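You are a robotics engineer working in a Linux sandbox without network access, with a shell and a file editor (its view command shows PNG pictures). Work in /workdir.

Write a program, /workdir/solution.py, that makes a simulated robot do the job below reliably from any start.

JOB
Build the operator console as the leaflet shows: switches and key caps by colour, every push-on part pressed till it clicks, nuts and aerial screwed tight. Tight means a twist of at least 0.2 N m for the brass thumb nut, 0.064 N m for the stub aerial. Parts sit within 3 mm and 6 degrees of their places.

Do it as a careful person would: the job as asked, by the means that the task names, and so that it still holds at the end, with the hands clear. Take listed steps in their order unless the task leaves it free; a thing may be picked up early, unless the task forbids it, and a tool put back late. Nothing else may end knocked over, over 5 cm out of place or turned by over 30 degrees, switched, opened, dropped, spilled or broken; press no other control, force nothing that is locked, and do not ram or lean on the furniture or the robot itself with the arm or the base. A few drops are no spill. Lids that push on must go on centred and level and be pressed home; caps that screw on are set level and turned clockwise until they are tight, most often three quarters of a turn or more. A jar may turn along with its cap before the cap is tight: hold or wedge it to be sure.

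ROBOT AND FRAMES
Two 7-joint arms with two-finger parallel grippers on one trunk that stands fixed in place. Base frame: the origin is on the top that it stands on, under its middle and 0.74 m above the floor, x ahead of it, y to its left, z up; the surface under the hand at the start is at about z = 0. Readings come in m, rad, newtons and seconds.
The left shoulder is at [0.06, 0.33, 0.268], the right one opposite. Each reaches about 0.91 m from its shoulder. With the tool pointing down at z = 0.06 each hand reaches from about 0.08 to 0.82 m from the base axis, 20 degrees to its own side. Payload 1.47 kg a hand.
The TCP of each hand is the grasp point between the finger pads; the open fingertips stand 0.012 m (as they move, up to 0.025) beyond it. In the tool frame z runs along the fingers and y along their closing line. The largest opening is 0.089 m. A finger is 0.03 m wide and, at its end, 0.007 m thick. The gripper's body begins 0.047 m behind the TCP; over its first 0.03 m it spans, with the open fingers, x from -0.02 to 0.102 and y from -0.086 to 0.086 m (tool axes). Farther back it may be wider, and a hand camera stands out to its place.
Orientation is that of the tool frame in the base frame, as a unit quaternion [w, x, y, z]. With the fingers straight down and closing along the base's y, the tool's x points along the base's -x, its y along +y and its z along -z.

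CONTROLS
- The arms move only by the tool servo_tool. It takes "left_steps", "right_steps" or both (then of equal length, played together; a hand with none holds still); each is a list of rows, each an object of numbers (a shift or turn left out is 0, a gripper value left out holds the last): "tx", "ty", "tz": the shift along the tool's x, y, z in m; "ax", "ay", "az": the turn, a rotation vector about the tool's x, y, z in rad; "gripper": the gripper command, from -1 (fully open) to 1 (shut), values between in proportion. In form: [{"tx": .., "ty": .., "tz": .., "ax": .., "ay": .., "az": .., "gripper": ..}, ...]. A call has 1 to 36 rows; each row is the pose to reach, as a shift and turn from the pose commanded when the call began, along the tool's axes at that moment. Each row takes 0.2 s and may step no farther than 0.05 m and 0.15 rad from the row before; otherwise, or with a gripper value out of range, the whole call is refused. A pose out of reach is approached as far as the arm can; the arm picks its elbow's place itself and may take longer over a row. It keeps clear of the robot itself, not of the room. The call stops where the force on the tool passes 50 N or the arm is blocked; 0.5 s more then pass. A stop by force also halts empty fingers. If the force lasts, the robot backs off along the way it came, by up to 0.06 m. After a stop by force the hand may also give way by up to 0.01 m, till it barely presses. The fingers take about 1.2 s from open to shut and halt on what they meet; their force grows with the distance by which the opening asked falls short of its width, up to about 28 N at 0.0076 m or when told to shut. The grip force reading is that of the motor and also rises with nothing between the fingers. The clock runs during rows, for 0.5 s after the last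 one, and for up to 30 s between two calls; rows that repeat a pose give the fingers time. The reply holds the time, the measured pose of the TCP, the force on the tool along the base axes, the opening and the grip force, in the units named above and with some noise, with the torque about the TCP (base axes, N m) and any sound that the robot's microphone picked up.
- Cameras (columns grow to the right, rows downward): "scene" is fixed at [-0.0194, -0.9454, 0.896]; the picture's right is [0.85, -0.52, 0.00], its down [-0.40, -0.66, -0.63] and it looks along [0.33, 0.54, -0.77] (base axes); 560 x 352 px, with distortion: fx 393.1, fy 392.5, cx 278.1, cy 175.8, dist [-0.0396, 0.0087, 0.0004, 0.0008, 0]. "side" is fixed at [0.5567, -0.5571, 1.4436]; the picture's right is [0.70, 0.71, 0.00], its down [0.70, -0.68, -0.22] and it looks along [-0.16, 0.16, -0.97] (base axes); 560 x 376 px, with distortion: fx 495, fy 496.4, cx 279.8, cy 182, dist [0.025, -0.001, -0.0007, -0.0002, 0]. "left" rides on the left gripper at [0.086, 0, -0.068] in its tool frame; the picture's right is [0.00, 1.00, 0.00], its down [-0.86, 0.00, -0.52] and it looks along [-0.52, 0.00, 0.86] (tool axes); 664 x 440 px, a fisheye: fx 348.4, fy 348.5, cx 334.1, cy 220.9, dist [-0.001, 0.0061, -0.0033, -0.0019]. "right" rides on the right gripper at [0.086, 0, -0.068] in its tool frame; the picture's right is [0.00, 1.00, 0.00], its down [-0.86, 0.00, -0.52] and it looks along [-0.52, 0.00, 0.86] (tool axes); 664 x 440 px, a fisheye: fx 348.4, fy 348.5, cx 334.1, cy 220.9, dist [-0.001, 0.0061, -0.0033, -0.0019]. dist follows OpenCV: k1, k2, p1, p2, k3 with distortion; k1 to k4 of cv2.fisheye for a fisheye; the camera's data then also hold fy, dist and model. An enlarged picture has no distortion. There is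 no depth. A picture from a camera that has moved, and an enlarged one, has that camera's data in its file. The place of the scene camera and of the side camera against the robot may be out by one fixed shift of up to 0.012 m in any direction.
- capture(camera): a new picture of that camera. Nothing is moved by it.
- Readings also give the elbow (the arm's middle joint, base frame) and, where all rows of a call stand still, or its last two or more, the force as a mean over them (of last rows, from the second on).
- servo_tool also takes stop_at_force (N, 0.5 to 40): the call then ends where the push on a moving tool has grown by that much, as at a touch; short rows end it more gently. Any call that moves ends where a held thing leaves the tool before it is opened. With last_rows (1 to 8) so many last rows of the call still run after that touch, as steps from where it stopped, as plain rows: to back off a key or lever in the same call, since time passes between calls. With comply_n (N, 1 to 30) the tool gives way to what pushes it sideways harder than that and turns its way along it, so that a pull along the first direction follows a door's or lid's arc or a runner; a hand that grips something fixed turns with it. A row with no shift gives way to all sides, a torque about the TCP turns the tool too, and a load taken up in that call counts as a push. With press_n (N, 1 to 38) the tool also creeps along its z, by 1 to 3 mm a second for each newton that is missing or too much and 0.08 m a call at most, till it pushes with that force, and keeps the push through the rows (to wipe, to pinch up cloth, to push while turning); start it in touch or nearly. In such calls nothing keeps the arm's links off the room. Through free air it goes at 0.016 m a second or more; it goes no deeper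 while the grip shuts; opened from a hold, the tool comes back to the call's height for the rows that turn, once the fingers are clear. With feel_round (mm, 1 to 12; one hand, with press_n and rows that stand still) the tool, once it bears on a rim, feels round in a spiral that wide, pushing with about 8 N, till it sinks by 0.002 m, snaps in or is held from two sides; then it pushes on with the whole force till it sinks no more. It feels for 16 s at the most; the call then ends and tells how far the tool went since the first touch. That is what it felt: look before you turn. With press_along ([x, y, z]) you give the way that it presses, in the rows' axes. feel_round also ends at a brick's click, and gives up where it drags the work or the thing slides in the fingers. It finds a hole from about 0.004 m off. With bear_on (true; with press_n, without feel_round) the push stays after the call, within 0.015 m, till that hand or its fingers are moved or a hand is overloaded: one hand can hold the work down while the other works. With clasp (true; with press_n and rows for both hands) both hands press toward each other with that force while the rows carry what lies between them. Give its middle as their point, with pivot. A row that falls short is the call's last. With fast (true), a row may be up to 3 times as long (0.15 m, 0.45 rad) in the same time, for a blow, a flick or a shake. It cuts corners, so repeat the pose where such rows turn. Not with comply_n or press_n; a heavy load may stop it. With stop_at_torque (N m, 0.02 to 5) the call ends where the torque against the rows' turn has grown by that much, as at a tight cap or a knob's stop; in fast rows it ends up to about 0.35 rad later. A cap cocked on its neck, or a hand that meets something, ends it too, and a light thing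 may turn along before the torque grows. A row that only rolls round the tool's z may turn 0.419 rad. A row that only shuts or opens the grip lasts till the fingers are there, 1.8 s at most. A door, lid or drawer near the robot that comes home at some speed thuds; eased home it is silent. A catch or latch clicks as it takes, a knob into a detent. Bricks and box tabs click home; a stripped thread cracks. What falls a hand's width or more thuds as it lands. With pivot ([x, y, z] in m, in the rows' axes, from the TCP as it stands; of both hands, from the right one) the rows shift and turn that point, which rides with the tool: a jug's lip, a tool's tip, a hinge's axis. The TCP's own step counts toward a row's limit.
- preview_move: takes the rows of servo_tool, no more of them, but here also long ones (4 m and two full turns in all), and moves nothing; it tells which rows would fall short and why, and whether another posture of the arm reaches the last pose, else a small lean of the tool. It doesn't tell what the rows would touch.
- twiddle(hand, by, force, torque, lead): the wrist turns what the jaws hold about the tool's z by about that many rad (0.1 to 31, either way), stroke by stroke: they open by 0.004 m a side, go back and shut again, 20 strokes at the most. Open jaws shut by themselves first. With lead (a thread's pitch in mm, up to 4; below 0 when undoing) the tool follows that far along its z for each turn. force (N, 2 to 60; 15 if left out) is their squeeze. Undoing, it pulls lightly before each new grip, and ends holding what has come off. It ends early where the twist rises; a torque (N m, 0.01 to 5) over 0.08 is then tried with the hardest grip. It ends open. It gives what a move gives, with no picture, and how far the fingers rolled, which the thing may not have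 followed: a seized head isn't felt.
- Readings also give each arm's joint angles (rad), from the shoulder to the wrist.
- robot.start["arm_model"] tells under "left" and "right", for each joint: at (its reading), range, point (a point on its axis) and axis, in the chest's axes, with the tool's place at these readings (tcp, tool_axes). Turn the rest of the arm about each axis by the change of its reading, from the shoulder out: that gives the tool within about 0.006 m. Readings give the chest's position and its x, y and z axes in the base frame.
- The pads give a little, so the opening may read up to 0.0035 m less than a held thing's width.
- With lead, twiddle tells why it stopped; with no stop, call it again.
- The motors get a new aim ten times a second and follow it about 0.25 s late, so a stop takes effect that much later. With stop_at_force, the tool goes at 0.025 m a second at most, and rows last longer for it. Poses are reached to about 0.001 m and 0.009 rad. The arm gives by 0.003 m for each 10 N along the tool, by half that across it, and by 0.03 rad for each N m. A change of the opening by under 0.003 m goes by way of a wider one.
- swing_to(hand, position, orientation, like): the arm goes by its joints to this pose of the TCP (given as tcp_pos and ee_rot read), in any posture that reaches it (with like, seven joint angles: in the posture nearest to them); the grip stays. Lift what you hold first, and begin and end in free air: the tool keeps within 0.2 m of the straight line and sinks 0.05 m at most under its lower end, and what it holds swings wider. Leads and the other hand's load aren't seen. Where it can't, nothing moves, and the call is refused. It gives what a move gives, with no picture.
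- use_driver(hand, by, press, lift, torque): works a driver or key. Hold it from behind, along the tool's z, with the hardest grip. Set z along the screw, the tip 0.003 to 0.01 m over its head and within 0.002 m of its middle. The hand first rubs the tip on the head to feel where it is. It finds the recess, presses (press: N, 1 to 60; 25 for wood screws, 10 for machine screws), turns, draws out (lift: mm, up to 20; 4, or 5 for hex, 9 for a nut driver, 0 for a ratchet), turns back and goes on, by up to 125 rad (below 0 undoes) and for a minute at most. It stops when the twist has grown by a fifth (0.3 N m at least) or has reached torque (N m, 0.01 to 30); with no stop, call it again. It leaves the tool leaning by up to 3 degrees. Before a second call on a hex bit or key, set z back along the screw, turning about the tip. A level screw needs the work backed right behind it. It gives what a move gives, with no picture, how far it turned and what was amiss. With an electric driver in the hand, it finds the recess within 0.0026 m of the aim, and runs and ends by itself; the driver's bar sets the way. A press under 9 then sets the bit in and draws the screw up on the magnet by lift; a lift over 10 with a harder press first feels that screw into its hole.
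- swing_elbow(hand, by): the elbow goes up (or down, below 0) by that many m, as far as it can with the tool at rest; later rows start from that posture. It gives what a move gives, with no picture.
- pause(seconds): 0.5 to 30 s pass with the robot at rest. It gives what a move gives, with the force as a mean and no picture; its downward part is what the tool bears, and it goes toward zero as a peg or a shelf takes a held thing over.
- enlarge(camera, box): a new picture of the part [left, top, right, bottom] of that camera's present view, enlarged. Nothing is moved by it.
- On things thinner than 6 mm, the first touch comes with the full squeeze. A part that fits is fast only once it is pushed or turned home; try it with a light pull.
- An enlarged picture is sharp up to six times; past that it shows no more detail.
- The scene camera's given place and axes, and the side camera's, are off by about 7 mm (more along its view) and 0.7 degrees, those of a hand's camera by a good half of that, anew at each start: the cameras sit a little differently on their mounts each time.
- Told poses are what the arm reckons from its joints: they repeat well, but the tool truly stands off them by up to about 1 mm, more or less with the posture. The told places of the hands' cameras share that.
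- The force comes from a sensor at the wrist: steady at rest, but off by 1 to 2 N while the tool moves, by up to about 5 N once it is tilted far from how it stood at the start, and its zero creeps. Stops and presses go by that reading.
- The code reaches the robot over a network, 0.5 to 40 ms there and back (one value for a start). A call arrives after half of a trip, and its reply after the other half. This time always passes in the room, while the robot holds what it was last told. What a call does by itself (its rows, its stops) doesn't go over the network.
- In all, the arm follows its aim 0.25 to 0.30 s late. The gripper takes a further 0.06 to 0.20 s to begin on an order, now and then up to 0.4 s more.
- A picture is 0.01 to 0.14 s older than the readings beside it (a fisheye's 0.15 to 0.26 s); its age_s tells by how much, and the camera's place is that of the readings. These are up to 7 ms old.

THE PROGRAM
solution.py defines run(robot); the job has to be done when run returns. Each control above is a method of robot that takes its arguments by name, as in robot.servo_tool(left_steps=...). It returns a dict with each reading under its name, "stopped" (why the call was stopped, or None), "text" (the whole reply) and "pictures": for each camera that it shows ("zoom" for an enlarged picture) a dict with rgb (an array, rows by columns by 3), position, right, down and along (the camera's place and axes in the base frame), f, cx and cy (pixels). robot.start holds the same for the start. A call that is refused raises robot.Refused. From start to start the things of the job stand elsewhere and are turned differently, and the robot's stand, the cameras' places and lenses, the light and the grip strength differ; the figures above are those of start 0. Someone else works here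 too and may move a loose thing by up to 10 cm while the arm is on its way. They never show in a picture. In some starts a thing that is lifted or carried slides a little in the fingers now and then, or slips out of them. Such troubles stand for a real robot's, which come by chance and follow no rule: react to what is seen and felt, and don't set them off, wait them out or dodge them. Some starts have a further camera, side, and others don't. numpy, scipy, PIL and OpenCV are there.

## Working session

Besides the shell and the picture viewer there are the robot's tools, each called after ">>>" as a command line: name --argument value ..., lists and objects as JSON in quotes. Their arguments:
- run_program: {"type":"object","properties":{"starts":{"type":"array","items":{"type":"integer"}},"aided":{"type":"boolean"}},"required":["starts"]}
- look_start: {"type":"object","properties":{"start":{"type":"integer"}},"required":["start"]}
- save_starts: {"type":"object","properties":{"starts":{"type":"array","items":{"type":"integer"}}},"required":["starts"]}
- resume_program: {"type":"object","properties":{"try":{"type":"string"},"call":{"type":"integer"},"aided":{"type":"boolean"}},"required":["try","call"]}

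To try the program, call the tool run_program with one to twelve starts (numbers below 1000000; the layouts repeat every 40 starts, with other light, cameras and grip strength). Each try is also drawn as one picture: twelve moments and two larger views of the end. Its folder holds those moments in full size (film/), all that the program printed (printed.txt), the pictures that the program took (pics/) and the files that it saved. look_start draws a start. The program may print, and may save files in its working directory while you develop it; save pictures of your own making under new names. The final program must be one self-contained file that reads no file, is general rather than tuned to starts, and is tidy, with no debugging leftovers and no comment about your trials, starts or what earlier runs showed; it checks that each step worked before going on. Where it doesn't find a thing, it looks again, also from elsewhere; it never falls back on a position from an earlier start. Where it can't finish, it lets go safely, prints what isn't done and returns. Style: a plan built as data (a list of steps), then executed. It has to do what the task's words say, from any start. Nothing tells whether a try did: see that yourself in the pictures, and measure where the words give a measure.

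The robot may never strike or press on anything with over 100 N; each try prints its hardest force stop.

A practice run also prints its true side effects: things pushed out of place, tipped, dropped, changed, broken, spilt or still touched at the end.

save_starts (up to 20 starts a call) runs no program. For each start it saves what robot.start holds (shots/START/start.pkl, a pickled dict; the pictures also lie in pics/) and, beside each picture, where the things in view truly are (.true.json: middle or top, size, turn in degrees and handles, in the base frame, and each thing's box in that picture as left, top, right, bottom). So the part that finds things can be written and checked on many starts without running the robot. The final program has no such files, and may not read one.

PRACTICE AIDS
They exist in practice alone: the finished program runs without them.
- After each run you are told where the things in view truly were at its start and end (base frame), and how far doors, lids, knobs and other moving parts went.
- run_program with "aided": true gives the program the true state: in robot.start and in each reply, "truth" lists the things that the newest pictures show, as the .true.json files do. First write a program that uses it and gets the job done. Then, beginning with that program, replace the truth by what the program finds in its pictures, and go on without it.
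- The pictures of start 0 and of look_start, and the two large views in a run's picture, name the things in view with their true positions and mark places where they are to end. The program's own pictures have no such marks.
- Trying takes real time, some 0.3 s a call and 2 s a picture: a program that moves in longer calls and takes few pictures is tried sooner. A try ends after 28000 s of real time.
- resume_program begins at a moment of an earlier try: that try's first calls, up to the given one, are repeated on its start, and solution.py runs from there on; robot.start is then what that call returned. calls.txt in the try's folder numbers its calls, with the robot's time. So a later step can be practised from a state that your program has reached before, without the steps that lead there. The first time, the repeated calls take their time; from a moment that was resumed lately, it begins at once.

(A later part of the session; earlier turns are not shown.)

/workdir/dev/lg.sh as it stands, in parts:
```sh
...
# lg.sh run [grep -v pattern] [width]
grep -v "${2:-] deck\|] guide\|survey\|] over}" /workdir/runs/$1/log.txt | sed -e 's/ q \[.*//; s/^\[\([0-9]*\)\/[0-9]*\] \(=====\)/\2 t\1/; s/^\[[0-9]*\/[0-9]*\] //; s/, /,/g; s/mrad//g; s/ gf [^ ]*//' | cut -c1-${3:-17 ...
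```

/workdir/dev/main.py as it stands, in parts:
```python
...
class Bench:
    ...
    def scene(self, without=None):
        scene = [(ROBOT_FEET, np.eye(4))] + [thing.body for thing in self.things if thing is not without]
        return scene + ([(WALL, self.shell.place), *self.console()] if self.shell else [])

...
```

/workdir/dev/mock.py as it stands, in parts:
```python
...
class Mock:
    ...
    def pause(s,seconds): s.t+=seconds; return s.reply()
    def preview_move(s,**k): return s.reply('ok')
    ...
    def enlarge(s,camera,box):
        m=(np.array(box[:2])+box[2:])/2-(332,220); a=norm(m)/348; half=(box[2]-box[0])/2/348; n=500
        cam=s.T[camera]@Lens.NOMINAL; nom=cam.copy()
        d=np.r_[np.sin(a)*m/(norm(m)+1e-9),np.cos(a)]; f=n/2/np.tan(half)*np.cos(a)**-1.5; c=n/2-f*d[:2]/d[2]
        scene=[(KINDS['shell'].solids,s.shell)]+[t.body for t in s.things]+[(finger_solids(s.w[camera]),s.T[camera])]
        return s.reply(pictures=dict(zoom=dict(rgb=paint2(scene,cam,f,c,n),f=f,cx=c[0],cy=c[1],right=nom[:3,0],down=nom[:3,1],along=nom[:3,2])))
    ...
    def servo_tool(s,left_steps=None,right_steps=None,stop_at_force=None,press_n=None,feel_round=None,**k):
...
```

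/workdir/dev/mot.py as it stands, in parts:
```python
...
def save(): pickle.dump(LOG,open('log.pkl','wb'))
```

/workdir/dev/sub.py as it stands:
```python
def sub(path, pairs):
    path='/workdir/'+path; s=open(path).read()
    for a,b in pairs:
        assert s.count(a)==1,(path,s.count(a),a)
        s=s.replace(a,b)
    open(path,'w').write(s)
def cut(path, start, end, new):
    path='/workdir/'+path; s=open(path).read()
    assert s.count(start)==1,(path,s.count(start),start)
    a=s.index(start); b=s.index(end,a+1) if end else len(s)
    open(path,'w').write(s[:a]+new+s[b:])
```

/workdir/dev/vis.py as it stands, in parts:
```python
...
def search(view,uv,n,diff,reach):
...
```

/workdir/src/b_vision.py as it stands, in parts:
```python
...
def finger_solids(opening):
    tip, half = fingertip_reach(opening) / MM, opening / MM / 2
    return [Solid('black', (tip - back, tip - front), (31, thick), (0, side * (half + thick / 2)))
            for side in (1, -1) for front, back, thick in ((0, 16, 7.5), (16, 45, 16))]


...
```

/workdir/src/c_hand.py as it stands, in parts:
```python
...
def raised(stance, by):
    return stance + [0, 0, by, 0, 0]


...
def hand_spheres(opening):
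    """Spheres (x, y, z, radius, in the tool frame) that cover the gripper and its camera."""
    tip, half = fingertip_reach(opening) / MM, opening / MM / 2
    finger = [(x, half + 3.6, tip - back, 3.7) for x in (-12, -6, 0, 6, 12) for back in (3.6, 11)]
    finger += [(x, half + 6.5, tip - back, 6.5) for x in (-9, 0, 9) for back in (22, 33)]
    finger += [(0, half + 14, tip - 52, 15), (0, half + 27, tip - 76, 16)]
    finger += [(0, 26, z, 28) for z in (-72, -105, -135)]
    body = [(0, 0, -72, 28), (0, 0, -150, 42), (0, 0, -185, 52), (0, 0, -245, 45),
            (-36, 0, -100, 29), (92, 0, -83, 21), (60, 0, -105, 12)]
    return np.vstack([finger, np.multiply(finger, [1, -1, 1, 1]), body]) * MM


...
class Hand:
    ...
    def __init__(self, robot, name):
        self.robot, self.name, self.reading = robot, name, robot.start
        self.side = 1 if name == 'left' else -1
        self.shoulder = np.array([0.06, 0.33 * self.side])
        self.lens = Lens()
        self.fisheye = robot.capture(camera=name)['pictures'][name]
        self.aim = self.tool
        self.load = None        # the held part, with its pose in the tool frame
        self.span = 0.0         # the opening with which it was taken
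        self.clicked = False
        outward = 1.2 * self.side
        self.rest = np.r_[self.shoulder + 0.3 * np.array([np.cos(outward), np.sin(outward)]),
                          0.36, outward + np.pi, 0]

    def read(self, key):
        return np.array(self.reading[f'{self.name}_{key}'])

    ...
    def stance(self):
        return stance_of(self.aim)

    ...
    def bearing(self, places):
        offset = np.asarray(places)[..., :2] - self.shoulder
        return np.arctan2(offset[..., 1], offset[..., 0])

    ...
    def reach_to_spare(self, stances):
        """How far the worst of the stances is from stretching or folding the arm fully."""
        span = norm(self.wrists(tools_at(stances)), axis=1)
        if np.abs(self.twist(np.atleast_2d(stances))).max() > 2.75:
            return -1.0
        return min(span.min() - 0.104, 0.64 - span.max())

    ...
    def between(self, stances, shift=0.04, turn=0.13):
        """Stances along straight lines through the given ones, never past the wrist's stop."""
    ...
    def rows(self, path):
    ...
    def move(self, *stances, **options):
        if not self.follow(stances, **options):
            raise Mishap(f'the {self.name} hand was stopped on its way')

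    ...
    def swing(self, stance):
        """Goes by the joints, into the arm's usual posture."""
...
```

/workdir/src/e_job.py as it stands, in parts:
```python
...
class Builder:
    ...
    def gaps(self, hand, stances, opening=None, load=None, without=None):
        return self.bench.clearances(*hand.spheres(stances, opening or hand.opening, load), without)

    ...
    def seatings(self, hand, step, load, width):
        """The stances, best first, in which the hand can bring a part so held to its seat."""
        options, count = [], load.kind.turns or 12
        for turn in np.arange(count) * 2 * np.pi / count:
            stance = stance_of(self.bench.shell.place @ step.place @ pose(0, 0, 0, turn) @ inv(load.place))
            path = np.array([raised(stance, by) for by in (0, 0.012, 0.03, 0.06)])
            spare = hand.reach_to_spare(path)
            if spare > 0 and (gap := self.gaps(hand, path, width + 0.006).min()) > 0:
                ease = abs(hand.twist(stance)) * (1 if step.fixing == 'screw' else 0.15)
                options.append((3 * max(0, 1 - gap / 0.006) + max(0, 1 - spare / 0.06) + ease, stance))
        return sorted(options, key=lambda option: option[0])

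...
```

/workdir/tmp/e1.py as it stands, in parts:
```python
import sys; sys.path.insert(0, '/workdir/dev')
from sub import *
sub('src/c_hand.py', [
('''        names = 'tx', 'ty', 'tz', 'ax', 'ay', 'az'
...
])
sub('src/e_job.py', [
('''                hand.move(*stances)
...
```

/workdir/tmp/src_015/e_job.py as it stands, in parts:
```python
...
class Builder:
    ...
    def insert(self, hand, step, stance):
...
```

View /workdir/tmp/view.png

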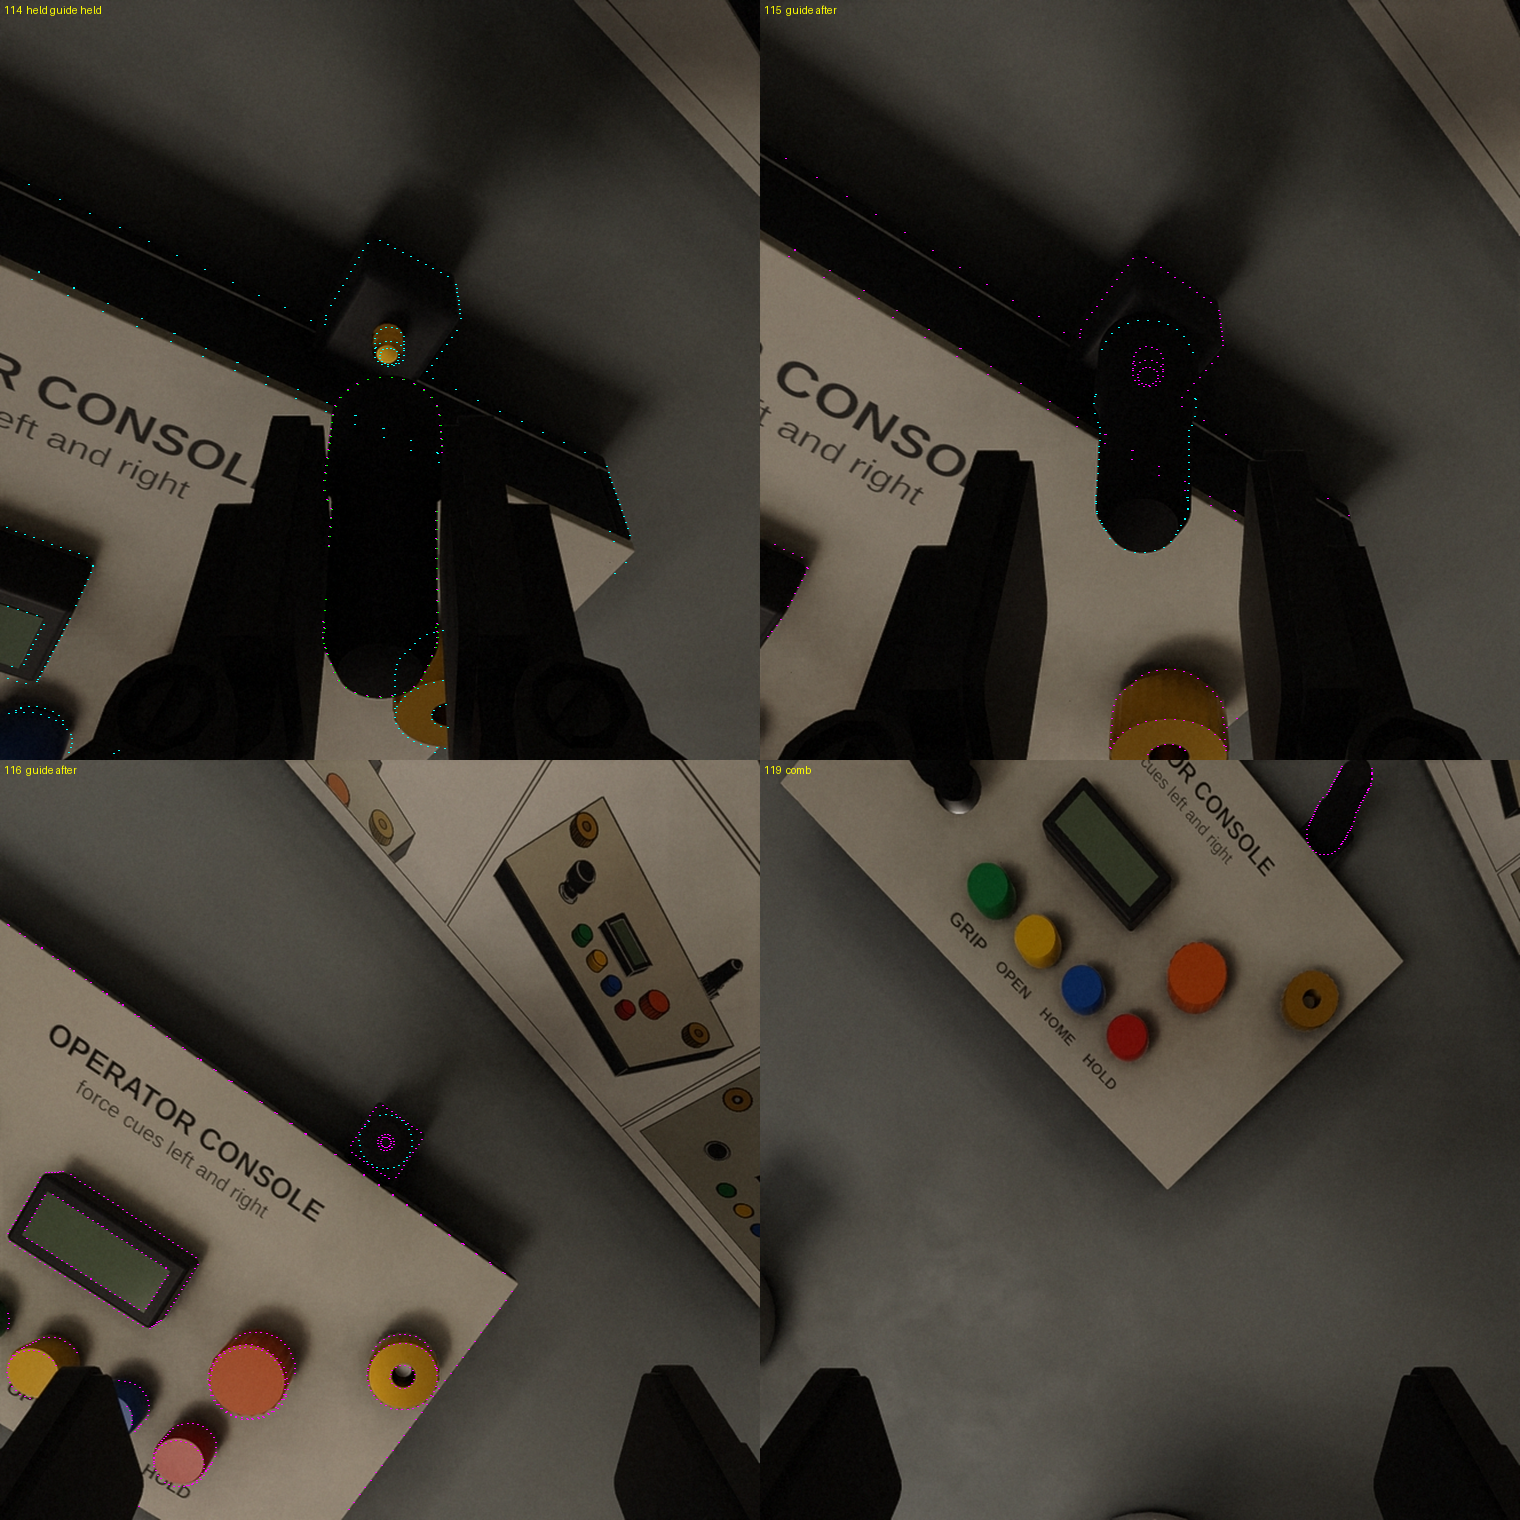

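```bash
cd /workdir; for s in 19 21 22 24; do echo "#### $s"; grep -v "] elbow\|] deck\|] guide" runs/018_start$s/log.txt | grep -B4 -A3 "MISHAP" | sed -e 's/ q \[.*//; s/^\[\([0-9]*\)\/[0-9]*\] /\1 /; s/, /,/g; s/mrad//g; s/ gf [^ ]*//' | cut -c1-170; done
```

```text
#### 19
1268 measured aerial(0.582,-0.624,-0;0.82) moved [0.1,-0.1] v102
1276 held 0.86 [0.069,0.094,-0.0] free 0.99 [-0.8,0.3,1.1]mm [6,8,0] v103
1277 picked right w 0.0178 [0.58,-0.62,0.11,2.75,-0.0]
1282 held 0.88 [1.224,-0.037,-0.0] free 0.99 [-0.6,0.3,0.8]mm [9,15,0] v104
1282 MISHAP the aerial has slid in the fingers
1295 set down aerial(0.480,-0.276,-135;1.00)
1298 measured aerial(0.481,-0.276,0;0.89) moved [0.6,-0.3] v105
1308 held 0.81 [-0.097,0.175,0.0] free 0.90 [-0.7,0.3,0.8]mm [2,11,0] v106
#### 21
180 measured motor(0.517,-0.328,0;0.57) moved [0.2,-0.3] v22
191 held 0.73 [0.911,0.469,-0.0] free 0.73 [0.4,0.5,0.5]mm [3,-2,0] v23
193 picked right w 0.02 [0.52,-0.33,0.1,-2.36,0.0]
197 held 0.28 [0.576,0.691,0.0] free 0.81 [-0.3,-0.0,-4.7]mm [0,-10,0] v24
197 MISHAP the motor has slid in the fingers
207 set down motor(0.480,-0.155,-150;1.00)
212 measured motor(0.481,-0.155,0;0.52) moved [0.6,-0.0] v25
224 held 0.70 [0.371,0.545,0.0] free 0.70 [-0.0,0.5,0.3]mm [-4,2,0] v26
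--
278 press -0.60 [-0.2,-0.0] F [-3,-1,6]
280 press13 -0.60 [-0.2,-0.0] F [-6,-2,12]
282 press20 -0.60 [-0.1,-0.0] F [-9,-4,22]
283 press28 -0.60 [-0.1,-0.0] F [-11,-6,28]
286 MISHAP the motor did not go on
296 set down motor(0.480,-0.155,-150;1.00)
300 measured motor(0.480,-0.155,0;0.42) moved [0.5,0.4] v30
309 held 0.77 [0.403,0.471,-0.0] free 0.81 [-0.9,0.7,1.0]mm [11,13,0] v31
#### 22
142 observe [0.684,0.026] v20
142 survey ball(0.683,0.200,-0;0.31) board(0.125,-0.525,68;0.74) plate(0.196,0.140,82;0.87) leaflet(0.644,-0.271,-98;0.84) green cap(0.322,-0.418,0;0.90) nut(0.480,-0.128
142 ===== motor call 121
171 measured motor(0.405,-0.018,0;0.58) moved [-0.3,0.8] v21
183 MISHAP the fingers did not close on the motor
189 measured motor(0.402,0.168,0;0.56) moved [-0.4,0.7] v22
200 held 0.59 [0.298,-0.149,-0.0] free 0.70 [-0.5,-0.6,0.3]mm [-20,23,0] v23
202 picked left w 0.0197 [0.4,0.17,0.1,2.75,-0.0]
--
211 touch 4.50 [-0.1,0.1] F [0,0,0]
212 press -0.50 [-0.4,0.5] F [-2,4,8] ['heard: snap']
218 after 0.83 [-0.0,0.0,0.1]mm [0,0,0] v25
218 ===== motor call 167
236 MISHAP the motor is no longer where it was
242 observe [0.429,-0.005] v27
242 comb motor(0.351,-0.008,-0;0.59) motor(0.351,-0.008,0;0.59) upturned motor(0.352,-0.009,-0;0.17) upturned motor(0.352,-0.009,-0;0.17) upturned motor(0.257,0.011,-0;0.
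257 measured motor(0.351,-0.009,-0;0.35) moved [-0.3,-0.3] v28
--
369 measured board(0.150,-0.574,113;0.86) moved [0.0,0.4] v39
377 held 0.81 [0.033,-0.396,-1.302] free 0.88 [-0.2,-0.3,0.3]mm [5,-6,0] v40
379 picked right w 0.0201 [0.14,-0.59,0.1,1.97,-0.25]
387 held 0.12 [-0.628,0.123,-3.337] free 0.29 [3.7,0.4,-5.6]mm [16,-25,-1] v41
387 MISHAP the board has slid in the fingers
403 set down board(0.360,0.056,-90;1.00)
413 measured board(0.360,0.056,-90;0.85) moved [-0.2,0.7] v43
424 held 0.73 [0.174,-0.422,-1.799] free 0.75 [0.2,-0.4,0.0]mm [8,-1,0] v44
--
725 ===== plate call 578
743 measured plate(0.196,0.140,82;1.00) moved [-0.2,0.7] v78
755 held 0.89 [-0.312,0.529,-0.423] free 0.89 [-0.6,0.5,-0.4]mm [-1,1,-1] v79
757 !! servo_tool stopped in row 5 (right hand): the held thing left the tool; the commanded pose is now the measured one []
758 MISHAP the plate is no longer where it was
778 observe [0.198,0.135] v80
778 fallen plate(0.196,0.139,82;0.83)[-0. -0.  0.] plate(0.196,0.139,82;0.80)[-0.    -0.     0.002] plate(0.196,0.139,82;0.69)[-0.    -0.     0.002] v80
805 measured plate(0.196,0.140,82;1.00) moved [-0.4,0.9] v82
--
1150 measured nut(0.472,-0.020,0;0.75) moved [-0.2,-0.1] v90
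1158 held 0.93 [-0.108,-0.489,0.0] free 0.94 [1.0,-0.3,-1.2]mm [7,0,0] v91
1159 picked right w 0.0252 [0.47,-0.02,0.1,-2.36,-0.0]
1164 held 0.62 [-2.776,-0.17,-0.0] free 0.97 [-0.2,0.1,-3.8]mm [4,16,0] v92
1164 MISHAP the nut has slid in the fingers
1175 set down nut(0.420,-0.395,-135;1.00)
1180 measured nut(0.420,-0.395,0;0.83) moved [0.5,0.0] v93
1192 held 0.90 [-0.517,-0.449,0.0] free 0.92 [0.6,-0.3,-1.1]mm [5,-4,0] v94
#### 24
302 measured board(0.220,-0.593,26;0.86) moved [0.4,-0.1] v35
314 held 0.90 [-0.007,-0.341,-0.246] free 0.90 [-0.1,-0.3,0.1]mm [4,0,0] v36
316 picked right w 0.02 [0.21,-0.58,0.1,0.45,-0.0]
327 held 0.21 [-1.726,1.066,-11.216] free 0.87 [-0.0,0.1,-7.0]mm [12,1,-1] v37
327 MISHAP the board has slid in the fingers
345 set down board(0.240,-0.515,-180;1.00)
358 measured board(0.240,-0.515,180;0.83) moved [0.2,0.4] v39
370 held 0.85 [0.292,-0.229,-1.324] free 0.86 [0.1,-0.2,0.2]mm [8,5,-1] v40
372 picked right w 0.02 [0.24,-0.53,0.1,-3.14,-0.0]
375 !! servo_tool stopped in row 10 (right hand): the held thing left the tool; the commanded pose is now the measured one []
376 MISHAP the board is no longer where it was
382 observe [0.297,-0.339] v41
382 fallen board(0.287,-0.432,-150;0.74)[ 0.  0. -0.] board(0.287,-0.431,z2,-150;0.75)[0.002 0.005 0.017] board(0.287,-0.431,z2,-150;0.71)[0.002 0.006 0.02 ] v41
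398 measured board(0.287,-0.431,-150;0.80) moved [-0.3,0.3] v43
--
645 measured blue switch(0.352,-0.623,72;0.66) moved [0.3,1.0] v63
656 held 0.40 [0.141,-0.497,-1.249] free 0.47 [-1.1,-0.9,1.5]mm [-99,32,-33] v64
658 picked right w 0.0147 [0.35,-0.62,0.1,2.83,-0.0]
661 !! servo_tool stopped in row 12 (right hand): the held thing left the tool; the commanded pose is now the measured one []
662 MISHAP the blue switch is no longer where it was
668 observe [0.338,-0.31] v65
668 comb lying blue switch(0.354,-0.408,180;0.86) lying blue switch(0.354,-0.408,180;0.86) lying blue switch(0.354,-0.408,180;0.86) blue switch(0.346,-0.408,-0;0.28) lyin
683 measured lying blue switch(0.355,-0.408,180;0.81) moved [0.7,0.2] v66
--
829 felt -1.20 [-1.1,1.5] F [1,-2,1] ['the right tool went since the first touch: [-0.0025,0.0015,-0.0038]','stopped in row 6 (right hand): it sank and bears again,or is 
831 press13 -1.60 [-0.6,1.9] F [-2,-6,12]
833 press20 -1.40 [-0.3,1.9] F [-6,-4,20]
834 press28 -1.70 [-0.2,2.2] F [-8,-8,30]
837 MISHAP the yellow switch did not go on
850 set down yellow switch(0.210,-0.095,180;1.00)
856 MISHAP the yellow switch is no longer where it was
861 observe [0.21,-0.101] v77
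861 comb lying yellow switch(0.218,-0.095,180;0.85) lying yellow switch(0.218,-0.095,180;0.85) yellow switch(0.209,-0.095,-0;0.24) lying yellow switch(0.092,-0.278,-19;0.
876 measured lying yellow switch(0.218,-0.095,180;0.59) moved [-0.3,-0.2] v78
--
984 measured plate(0.192,0.106,0;0.99) moved [-0.2,-1.0] v88
993 held 0.88 [0.049,0.321,-0.276] free 0.88 [-0.0,0.3,-0.0]mm [2,-1,0] v89
995 picked right w 0.028 [0.19,0.11,0.1,-3.14,-0.0]
1000 held 0.25 [1.556,0.559,2.223] free 0.87 [0.1,-0.1,-3.6]mm [-1,0,0] v90
1000 MISHAP the plate has slid in the fingers
1015 set down plate(0.300,0.056,-0;1.00)
1038 measured plate(0.300,0.055,-0;0.98) moved [-0.1,-0.1] v92
1050 held 0.76 [-0.423,-0.116,-2.272] free 0.90 [-0.5,-0.1,-0.2]mm [5,-6,-3] v93
--
1575 measured yellow cap(0.397,-0.585,0;0.82) moved [0.1,-0.1] v112
1587 held 0.69 [-0.185,-0.286,0.0] free 0.70 [0.1,-0.1,-0.3]mm [15,8,0] v113
1588 picked right w 0.02 [0.4,-0.59,0.09,-3.14,0.0]
1590 !! servo_tool stopped in row 7 (right hand): the held thing left the tool; the commanded pose is now the measured one []
1592 MISHAP the yellow cap is no longer where it was
1598 observe [0.379,-0.444] v114
1598 comb yellow cap(0.403,-0.565,-0;0.56) yellow cap(0.403,-0.565,-0;0.56) yellow cap(0.403,-0.565,-0;0.56) yellow cap(0.403,-0.565,-0;0.56) upturned yellow cap(0.403,-0
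1612 measured upturned yellow cap(0.403,-0.564,0;0.81) moved [0.1,1.0] v115
```

```bash
cd /workdir; f() { grep -v "] elbow" runs/018_start$1/log.txt | awk -v a=$2 -v b=$3 '{t=$1; gsub(/\[/,"",t); split(t,x,"/"); if (x[1]+0>=a && x[1]+0<=b) print}' | sed -e 's/ q \[.*//; s/^\[\([0-9]*\)\/[0-9]*\] /\1 /; s/, /,/g; s/mrad//g; s/ gf [^ ]*//' | cut -c1-${4:-150}; }; declare -f f > dev/f.sh; f 21 224 325; echo; f 24 800 840; echo;  f 24 1612 1740 110
```

```text
224 held 0.70 [0.371,0.545,0.0] free 0.70 [-0.0,0.5,0.3]mm [-4,2,0] v26
225 picked right w 0.02 [0.48,-0.15,0.1,-1.97,0.0]
229 held 0.83 [-0.032,-0.006,-0.0] free 0.80 [0.0,-0.2,0.2]mm [-9,-13,0] v27
229 deck 0.83 [0.6,0.6,0.0]mm [0,0,1]
229 guide 0.83 [-0.0,0.0,0.0]mm [0,0,0] v27
229 held 0.83 [-0.27,0.066,0.0] free 0.80 [-0.0,-0.1,0.0]mm [-7,-12,0] v27
234 over 8.50 [-0.3,0.3] F [0,0,0]
235 touch 4.40 [-0.6,0.2] F [0,0,0]
238 press -0.40 [-0.6,0.4] F [-3,-2,6]
240 press13 -0.40 [-0.6,0.4] F [-5,-3,12]
242 press20 -0.40 [-0.5,0.4] F [-9,-5,21]
244 press28 -0.40 [-0.5,0.4] F [-11,-6,28]
250 held 0.83 [-0.048,-0.059,-0.0] free 0.80 [0.0,-0.1,0.2]mm [-3,-12,0] v28
250 deck 0.83 [-0.0,-0.2,0.0]mm [0,0,1]
250 guide 0.83 [-0.0,0.0,-0.0]mm [0,0,0] v28
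250 held 0.83 [-0.264,0.136,0.0] free 0.81 [-0.1,0.1,0.0]mm [0,-11,0] v28
252 over 7.30 [-0.0,-0.0] F [0,0,-1]
253 touch 4.30 [-0.2,-0.0] F [0,0,0]
257 press -0.40 [-0.1,0.2] F [-3,-2,6]
259 press13 -0.40 [-0.0,0.2] F [-6,-3,12]
260 press20 -0.40 [-0.0,0.2] F [-9,-5,21]
262 press28 -0.40 [-0.0,0.2] F [-11,-7,27]
269 held 0.83 [-0.043,-0.063,-0.0] free 0.81 [0.2,-0.1,0.1]mm [-2,-14,0] v29
269 deck 0.83 [-0.2,0.0,-0.0]mm [0,0,0]
269 guide 0.83 [0.0,0.0,-0.0]mm [0,0,0] v29
269 held 0.83 [-0.181,0.135,0.0] free 0.82 [0.1,0.2,0.0]mm [1,-13,0] v29
273 over 8.30 [0.1,0.3] F [0,0,0]
275 touch 4.40 [-0.1,-0.0] F [0,0,0]
278 press -0.60 [-0.2,-0.0] F [-3,-1,6]
280 press13 -0.60 [-0.2,-0.0] F [-6,-2,12]
282 press20 -0.60 [-0.1,-0.0] F [-9,-4,22]
283 press28 -0.60 [-0.1,-0.0] F [-11,-6,28]
286 MISHAP the motor did not go on
296 set down motor(0.480,-0.155,-150;1.00)
300 measured motor(0.480,-0.155,0;0.42) moved [0.5,0.4] v30
309 held 0.77 [0.403,0.471,-0.0] free 0.81 [-0.9,0.7,1.0]mm [11,13,0] v31
311 picked right w 0.0196 [0.48,-0.15,0.1,-2.75,0.0]
314 held 0.82 [-0.013,-0.014,0.0] free 0.82 [0.2,0.0,0.1]mm [1,-13,0] v32
314 deck 0.81 [0.1,-0.1,0.0]mm [0,0,-1]
314 guide 0.82 [-0.0,0.0,-0.0]mm [0,0,0] v32
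314 held 0.84 [-0.182,0.161,-0.0] free 0.84 [0.1,0.2,-0.0]mm [3,-12,0] v32
316 over 7.50 [0.2,0.1] F [0,0,0]
317 touch 4.40 [0.4,0.1] F [0,0,0]
319 press -0.60 [-0.4,0.1] F [-7,-2,10] ['heard: snap']
324 deck 0.80 [-0.3,0.1,0.0]mm [0,0,0]
324 guide 0.80 [-0.0,0.0,-0.0]mm [0,0,0] v33
324 after 0.92 [0.0,-0.1,0.1]mm [0,0,0] v33
324 ===== motor call 249

801 press -1.10 [0.7,0.7] F [-2,-1,8]
803 press13 -1.20 [0.7,1.1] F [-3,0,11]
804 press20 -1.30 [1.0,1.2] F [-6,-1,20]
806 press28 -1.40 [1.2,1.0] F [-9,-2,26]
814 held 0.21 [0.2,0.256,-1.69] free 0.36 [-1.3,0.3,3.0]mm [-61,-227,19] v75
814 deck 0.88 [0.1,-0.3,-0.0]mm [0,0,3]
814 guide 0.88 [-0.0,-0.0,-0.0]mm [0,0,0] v75
814 held 0.21 [0.149,0.305,-2.909] free 0.34 [-1.3,-0.1,2.8]mm [-74,-224,5] v75
817 over 6.30 [-0.2,0.1] F [0,-1,0]
818 touch 3.20 [0.6,0.3] F [0,-1,1]
820 press 2.80 [1.3,0.2] F [0,0,5]
829 felt -1.20 [-1.1,1.5] F [1,-2,1] ['the right tool went since the first touch: [-0.0025,0.0015,-0.0038]','stopped in row 6 (right hand): it sank an
831 press13 -1.60 [-0.6,1.9] F [-2,-6,12]
833 press20 -1.40 [-0.3,1.9] F [-6,-4,20]
834 press28 -1.70 [-0.2,2.2] F [-8,-8,30]
837 MISHAP the yellow switch did not go on

1612 measured upturned yellow cap(0.403,-0.564,0;0.81) moved [0.1,1.0] v115
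1622 picked right w 0.0195 [0.41,-0.57,0.09,1.96,-0.04]
1634 set down lying yellow cap(0.390,-0.545,-157;1.00)
1639 measured lying yellow cap(0.381,-0.542,-156;0.80) moved [-8.7,2.6] v116
1650 picked right w 0.0195 [0.39,-0.54,0.09,-2.72,-0.18]
1660 set down yellow cap(0.360,-0.545,-155;1.00)
1666 measured yellow cap(0.359,-0.545,-0;0.84) moved [-0.8,-0.1] v117
1677 held 0.59 [-0.084,-0.229,0.0] free 0.62 [0.2,-0.3,-0.4]mm [-6,6,0] v118
1679 picked right w 0.02 [0.36,-0.54,0.09,2.36,-0.0]
1686 held 0.57 [0.062,-0.108,-0.0] free 0.58 [0.4,-0.0,-0.5]mm [4,8,1] v119
1686 deck 0.82 [-0.3,-0.1,0.0]mm [0,0,0]
1686 guide 0.88 [1.6,0.9,0.0]mm [0,0,0] v119
1686 held 0.59 [-0.052,-0.293,-0.0] free 0.54 [0.6,-0.1,-0.9]mm [2,10,1] v119
1689 over 9.60 [-0.0,-0.3] F [1,-2,-1]
1691 touch 0.60 [0.3,0.6] F [1,-2,-1]
1693 press -0.70 [0.4,0.5] F [-3,-3,8] ['heard: snap']
1697 deck 0.84 [-1.2,-0.7,0.0]mm [0,0,0]
1697 guide 0 [-0.0,0.0,0.0]mm [0,0,0] v120
1697 after 0.70 [-0.1,0.9,1.1]mm [0,0,0] v120
1697 ===== green cap call 1104
1704 measured green cap(0.482,-0.438,0;0.87) moved [-0.2,-0.0] v121
1715 held 0.74 [-0.16,-0.313,0.0] free 0.74 [0.0,-0.4,-0.3]mm [-7,11,0] v122
1717 picked right w 0.0195 [0.48,-0.44,0.09,-3.14,0.0]
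1723 held 0.55 [0.036,-0.015,0.0] free 0.56 [0.2,-0.0,-0.3]mm [-5,14,0] v123
1723 deck 0.85 [-0.2,-0.2,0.0]mm [0,0,1]
1723 guide 0.72 [1.1,0.9,0.0]mm [0,0,0] v123
1723 held 0.50 [-0.007,-0.188,-0.0] free 0.48 [0.4,-0.2,-0.7]mm [-7,14,0] v123
1724 over 9.40 [-0.1,0.2] F [1,-2,-1]
1727 touch 0.30 [0.5,0.5] F [1,-2,0]
1729 press -0.70 [0.2,0.5] F [-2,-4,8] ['heard: snap']
1734 deck 0.83 [-1.1,-0.8,0.0]mm [0,0,0]
1734 guide 0 [0.0,0.0,0.0]mm [0,0,0] v124
1734 after 0.78 [0.0,0.8,0.3]mm [0,0,0] v124
1734 ===== knob call 1135
```

```bash
cd /workdir; awk '$2>232 && $2<248' runs/018_start21/calls.txt | tr '\n' ';'; cat > solution.py <<'EOF'
import numpy as np, cv2
def run(robot):
    def show(tag, r): print(tag, np.round(np.array(r['right_tcp_pos'])*1000,1), r['right_ft_force'], r['right_ft_torque'], r['right_gripper_width'], r['right_grasp_force'], r['stopped'] or '', [l for l in r['text'].split('\n') if l.startswith('heard')])
    show('start', robot.start)
    def pic(n):
        p = robot.enlarge(camera='right', box=[264, 230, 404, 370])['pictures']['zoom']; cv2.imwrite(f'z{n}.png', p['rgb'][:, :, ::-1])
    show('pause', robot.pause(seconds=0.5)); pic(0)
    show('press', robot.servo_tool(right_steps=[{}]*6, press_n=12))
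    show('open', robot.servo_tool(right_steps=[dict(gripper=1-2*0.026/0.0887)]))
    show('pause', robot.pause(seconds=0.5)); pic(1)
    show('down', robot.servo_tool(right_steps=[dict(tz=0.001*i) for i in range(1, 5)], stop_at_force=4))
    show('up', robot.servo_tool(right_steps=[dict(tz=-0.012), dict(tz=-0.024)]))
    show('shut', robot.servo_tool(right_steps=[dict(gripper=0.9)])); pic(2)
    show('touch', robot.servo_tool(right_steps=[dict(tz=0.002*i) for i in range(1, 10)], stop_at_force=3))
    for f in (5, 8, 12, 20): show(f, robot.servo_tool(right_steps=[{}]*6, press_n=f))
    pic(3)
EOF
```

```text
175 232.5 s servo_tool;176 233.5 s servo_tool;177 235.0 s servo_tool;178 236.7 s servo_tool;179 238.5 s servo_tool;180 240.2 s servo_tool;181 242.0 s servo_tool;182 243.8 s servo_tool;183 244.7 s servo_tool;184 246.1 s servo_tool;185 247.5 s servo_tool;186 247.5 s preview_move;
```

>>> resume_program --try "018_start21" --call 183

```text
start 21: the program ran to its end; ended at 262 s after 16 calls; force stops 0; side effects: oc motor1 is still touched; picture: runs/020_start21/film.png
truly, at the start (base frame, m): battery pack middle [0.393, -0.012, 0.01], turned -117.0 degrees; circuit board middle [0.2, -0.525, 0.009], turned -34.0 degrees; face plate middle [0.193, 0.123, 0.009], turned -172.0 degrees; rumble motor middle [0.471, -0.091, 0.011], turned 179.0 degrees; brass thumb nut middle [0.624, 0.118, 0.008], turned -161.0 degrees; rumble motor middle [0.517, -0.328, 0.011], turned -79.0 degrees; brass thumb nut middle [0.48, -0.028, 0.008], turned 14.0 degrees; joystick module middle [0.253, -0.011, 0.018], turned 9.0 degrees; joystick grip middle [0.45, -0.605, 0.019], turned -139.0 degrees; encoder module middle [0.507, -0.426, 0.017], turned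 -179.0 degrees; speed knob middle [0.343, -0.601, 0.008], turned -82.0 degrees; green key switch middle [0.416, -0.39, 0.016], turned -31.0 degrees; green key cap middle [0.504, -0.466, 0.007], turned -83.0 degrees; yellow key switch middle [0.323, -0.4, 0.016], turned -9.0 degrees; yellow key cap middle [0.484, -0.542, 0.007], turned 81.0 degrees; blue key switch middle [0.386, -0.691, 0.016], turned -61.0 degrees
truly, at the end (base frame, m): battery pack middle [0.393, -0.012, 0.01], turned -117.0 degrees; circuit board middle [0.2, -0.525, 0.009], turned -34.0 degrees; face plate middle [0.193, 0.123, 0.009], turned -172.0 degrees; rumble motor middle [0.471, -0.091, 0.011], turned 179.0 degrees; brass thumb nut middle [0.624, 0.118, 0.008], turned -161.0 degrees; rumble motor middle [0.382, -0.147, 0.019], turned -130.0 degrees; brass thumb nut middle [0.48, -0.028, 0.008], turned 14.0 degrees; joystick module middle [0.253, -0.011, 0.018], turned 9.0 degrees; joystick grip middle [0.45, -0.605, 0.019], turned -139.0 degrees; encoder module middle [0.507, -0.426, 0.017], turned -179.0 degrees; speed knob middle [0.343, -0.601, 0.008], turned -82.0 degrees; green key switch middle [0.416, -0.39, 0.016], turned -31.0 degrees; green key cap middle [0.504, -0.466, 0.007], turned -83.0 degrees; yellow key switch middle [0.323, -0.4, 0.016], turned -9.0 degrees; yellow key cap middle [0.484, -0.542, 0.007], turned 81.0 degrees; blue key switch middle [0.386, -0.691, 0.016], turned -61.0 degrees
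start [ 382.5 -146.1   39.4] [-1.9, -1.1, 3.1] [-0.1, 0.07, 0.01] 0.02 25.6  []
pause [ 382.5 -146.1   39.4] [-2.1, -0.9, 3.2] [-0.11, 0.04, -0.02] 0.02 26.3  []
press [ 382.5 -146.1   39.4] [-5.4, -2.9, 12.2] [-0.13, 0.16, 0.0] 0.02 25.4  []
open [ 382.4 -146.1   39.4] [-0.1, 0.5, -0.2] [-0.08, -0.01, 0.0] 0.0255 0.1  []
pause [ 382.4 -146.1   39.4] [-0.1, 0.4, -0.1] [-0.06, 0.0, 0.0] 0.0255 0.0  []
down [ 382.8 -146.1   38.3] [0.5, -0.4, 0.1] [-0.03, 0.01, 0.01] 0.0259 0.2 stopped in row 2 (right hand): the force on the tool changed by as much as was asked; the commanded pose now lies on the row's line, as far along as the tool got []
up [ 382.  -145.8   62.6] [0.2, 0.0, -0.4] [-0.01, 0.02, -0.01] 0.0255 0.0  []
shut [ 381.9 -145.9   62.4] [0.0, 0.1, -0.5] [-0.01, 0.01, 0.0] 0.0037 0.1  []
touch [ 382.4 -146.2   54.6] [-0.1, 0.1, 0.9] [0.02, 0.05, 0.0] 0.0033 0.7 stopped in row 6 (right hand): the force on the tool changed by as much as was asked; the commanded pose now lies on the row's line, as far along as the tool got ['heard: snap']
5 [ 382.7 -145.9   54. ] [0.1, -0.9, 4.5] [-0.03, 0.0, 0.0] 0.0 1.1  []
8 [ 382.7 -145.8   53.9] [-1.2, -1.7, 7.8] [-0.06, 0.02, 0.01] 0.0 0.7  []
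12 [ 382.8 -145.7   53.8] [-3.6, -2.8, 13.6] [-0.13, 0.07, 0.0] 0.0 0.2  []
20 [ 382.9 -145.6   53.7] [-6.1, -4.4, 19.8] [-0.15, 0.12, 0.0] 0.0 1.0  []
```

```bash
cd /workdir; ls shots | tr '\n' ' '; python3 -c "
from PIL import Image
import glob
fs=[glob.glob(f'shots/{s}/pics/*scene.png')[0] for s in (1,5,8,13,20,27,30,34,38) if glob.glob(f'shots/{s}/pics/*scene.png')]
ims=[Image.open(f).convert('RGB').resize((520,330)) for f in fs]
S=Image.new('RGB',(1560,990))
for k,i in enumerate(ims): S.paste(i,(520*(k%3),330*(k//3)))
S.save('tmp/a.png')"
```

```text
0 1 10 11 12 13 14 15 16 17 18 19 2 20 21 22 23 24 25 26 27 28 29 3 30 31 32 33 34 35 36 37 38 39 4 5 6 7 8 9 
```

View /workdir/tmp/a.png

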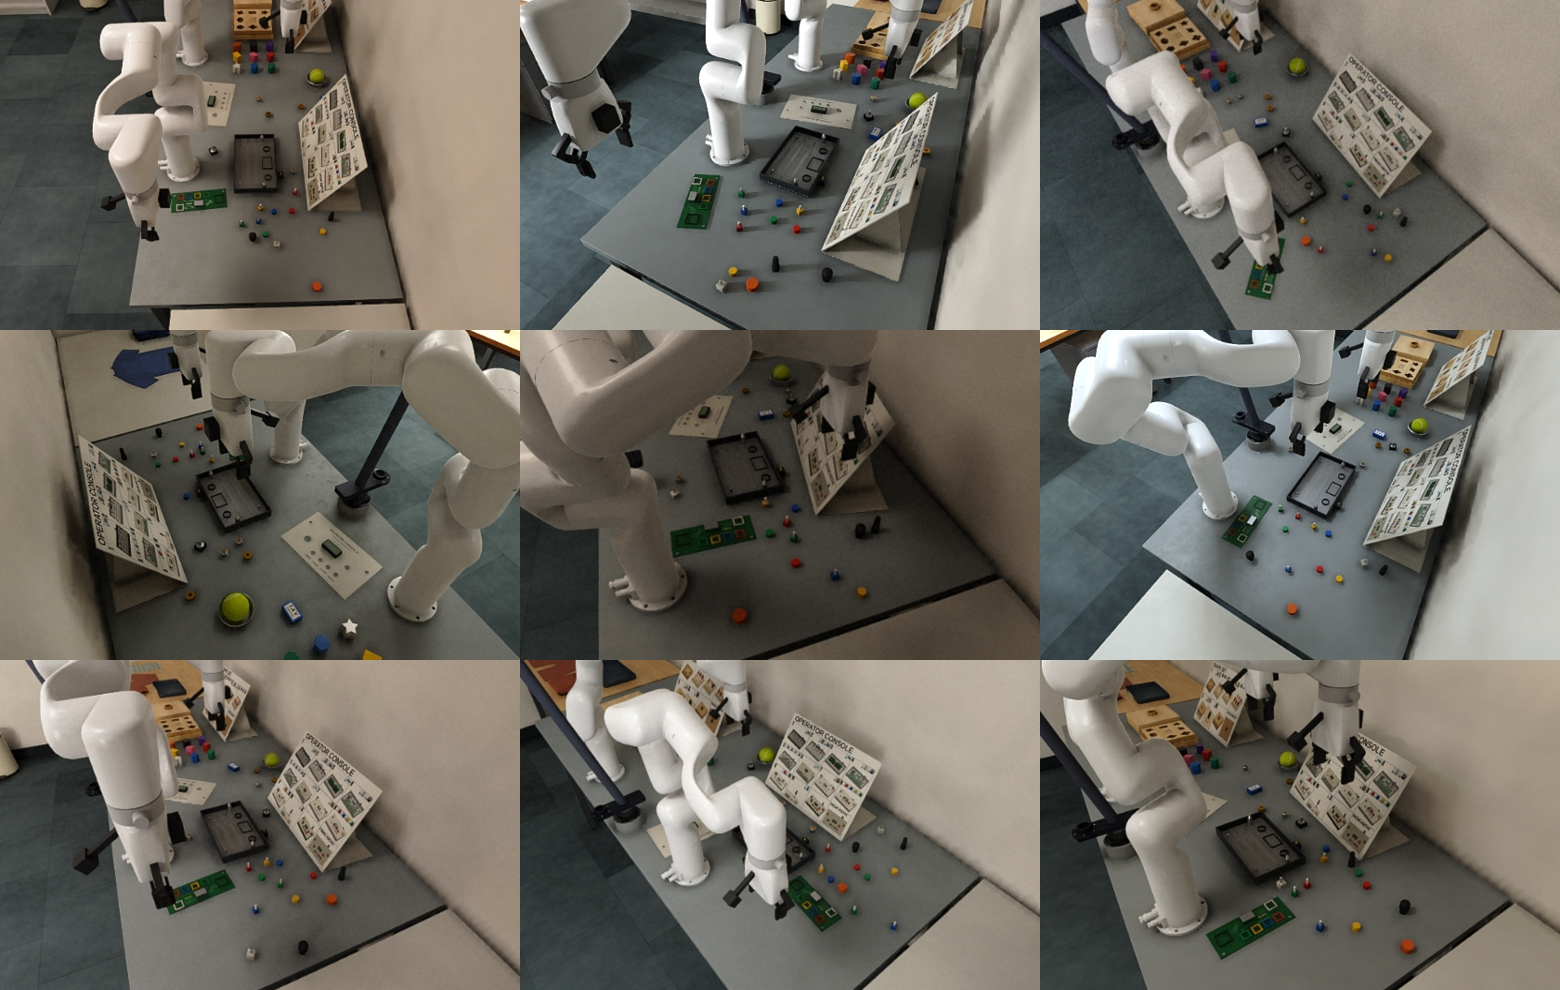

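```bash
cd /workdir; cat > tmp/e3.py <<'EOF'
import sys; sys.path.insert(0, '/workdir/dev')
from sub import *
sub('src/c_hand.py', [
("self.shoulder + 0.3 * np.array", "self.shoulder + 0.5 * np.array"),
('''    finger += [(x, half + 6.5, tip - back, 6.5) for x in (-9, 0, 9) for back in (22, 33)]
''', '''    finger += [(x, half + 6.5, tip - back, 6.5) for x in (-9, 9) for back in (22, 33)]
    finger += [(x, half + 11.5, tip - back, 5) for x in (-3, 3) for back in (13, 20)]
    finger += [(0, half + 9, tip - 30, 9)]
'''),
])
sub('src/b_vision.py', [
("((0, 16, 7.5), (16, 45, 16))", "((0, 14, 7.5), (14, 45, 16))"),
])
sub('src/e_job.py', [
('''            path = np.array([raised(stance, by) for by in (0, 0.012, 0.03, 0.06)])
            spare = hand.reach_to_spare(path)
            if spare > 0 and''', '''            # The fingertips are meant to end just over the seat's rim, so that gap is left out.
            path = np.array([raised(stance, by) for by in (0.004, 0.012, 0.03, 0.06)])
            spare = hand.reach_to_spare(path)
            if spare > 0 and'''),
])
EOF
python3 tmp/e3.py; cat > src/z_exp.py <<'EOF'


def _run(robot):
    B = Builder(robot); R, L = B.hands
    for hand in B.hands:
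        hand.move(raised(hand.stance, max(0.35 - hand.stance[2], 0))); hand.swing(hand.rest)
        print(hand.name, hand.read('joint angles').round(2), hand.read('elbow'))
    def ok(hand, st):
        path = hand.between([hand.stance, raised(st, 0.1), st], 0.15, 0.5)
        t = robot.preview_move(**{f'{hand.name}_steps': hand.rows(path[:22])})['text']
        return 'fall short' not in t, (re.search(r'row \d+: ([^;]*)', t) or [0, ''])[1]
    for hand, other in ((L, R), (R, L)):
        for target in (other, hand):
            hand.swing(np.r_[0.36, target.shoulder[1] * (0.5 if target is other else 1), 0.25, np.pi, 0])
            for ang in (-0.7, 0, 0.7) if target is hand else (0, -0.7 * target.side, 0.4 * target.side):
                for pitch in (0, 0.25, 0.5):
                    lo, hi, why = 0.08, 0.24, ''
                    for _ in range(5):
                        r = (lo + hi) / 2; xy = target.shoulder + r * np.array([np.cos(ang), np.sin(ang)])
                        st = np.r_[xy, 0.035, hand.bearing(xy) + np.pi, -pitch if target is hand else pitch]
                        good, w = ok(hand, st)
                        if good: hi = r
                        else: lo, why = r, w
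                    xy = target.shoulder + hi * np.array([np.cos(ang), np.sin(ang)]); st = np.r_[xy, 0.035, hand.bearing(xy) + np.pi, -pitch if target is hand else pitch]
                    print(hand.name, 'at', target.name, 'ang', ang, 'pitch', pitch, 'r', round(hi, 3), 'gap', B.gaps(hand, np.array([st, raised(st, 0.1)]), 0.04).round(3), 'spare', round(hand.reach_to_spare(np.array([st, raised(st, 0.1)])), 3), why)
        hand.swing(hand.rest)
EOF
dev/build.sh
```

```text
built 1812
```

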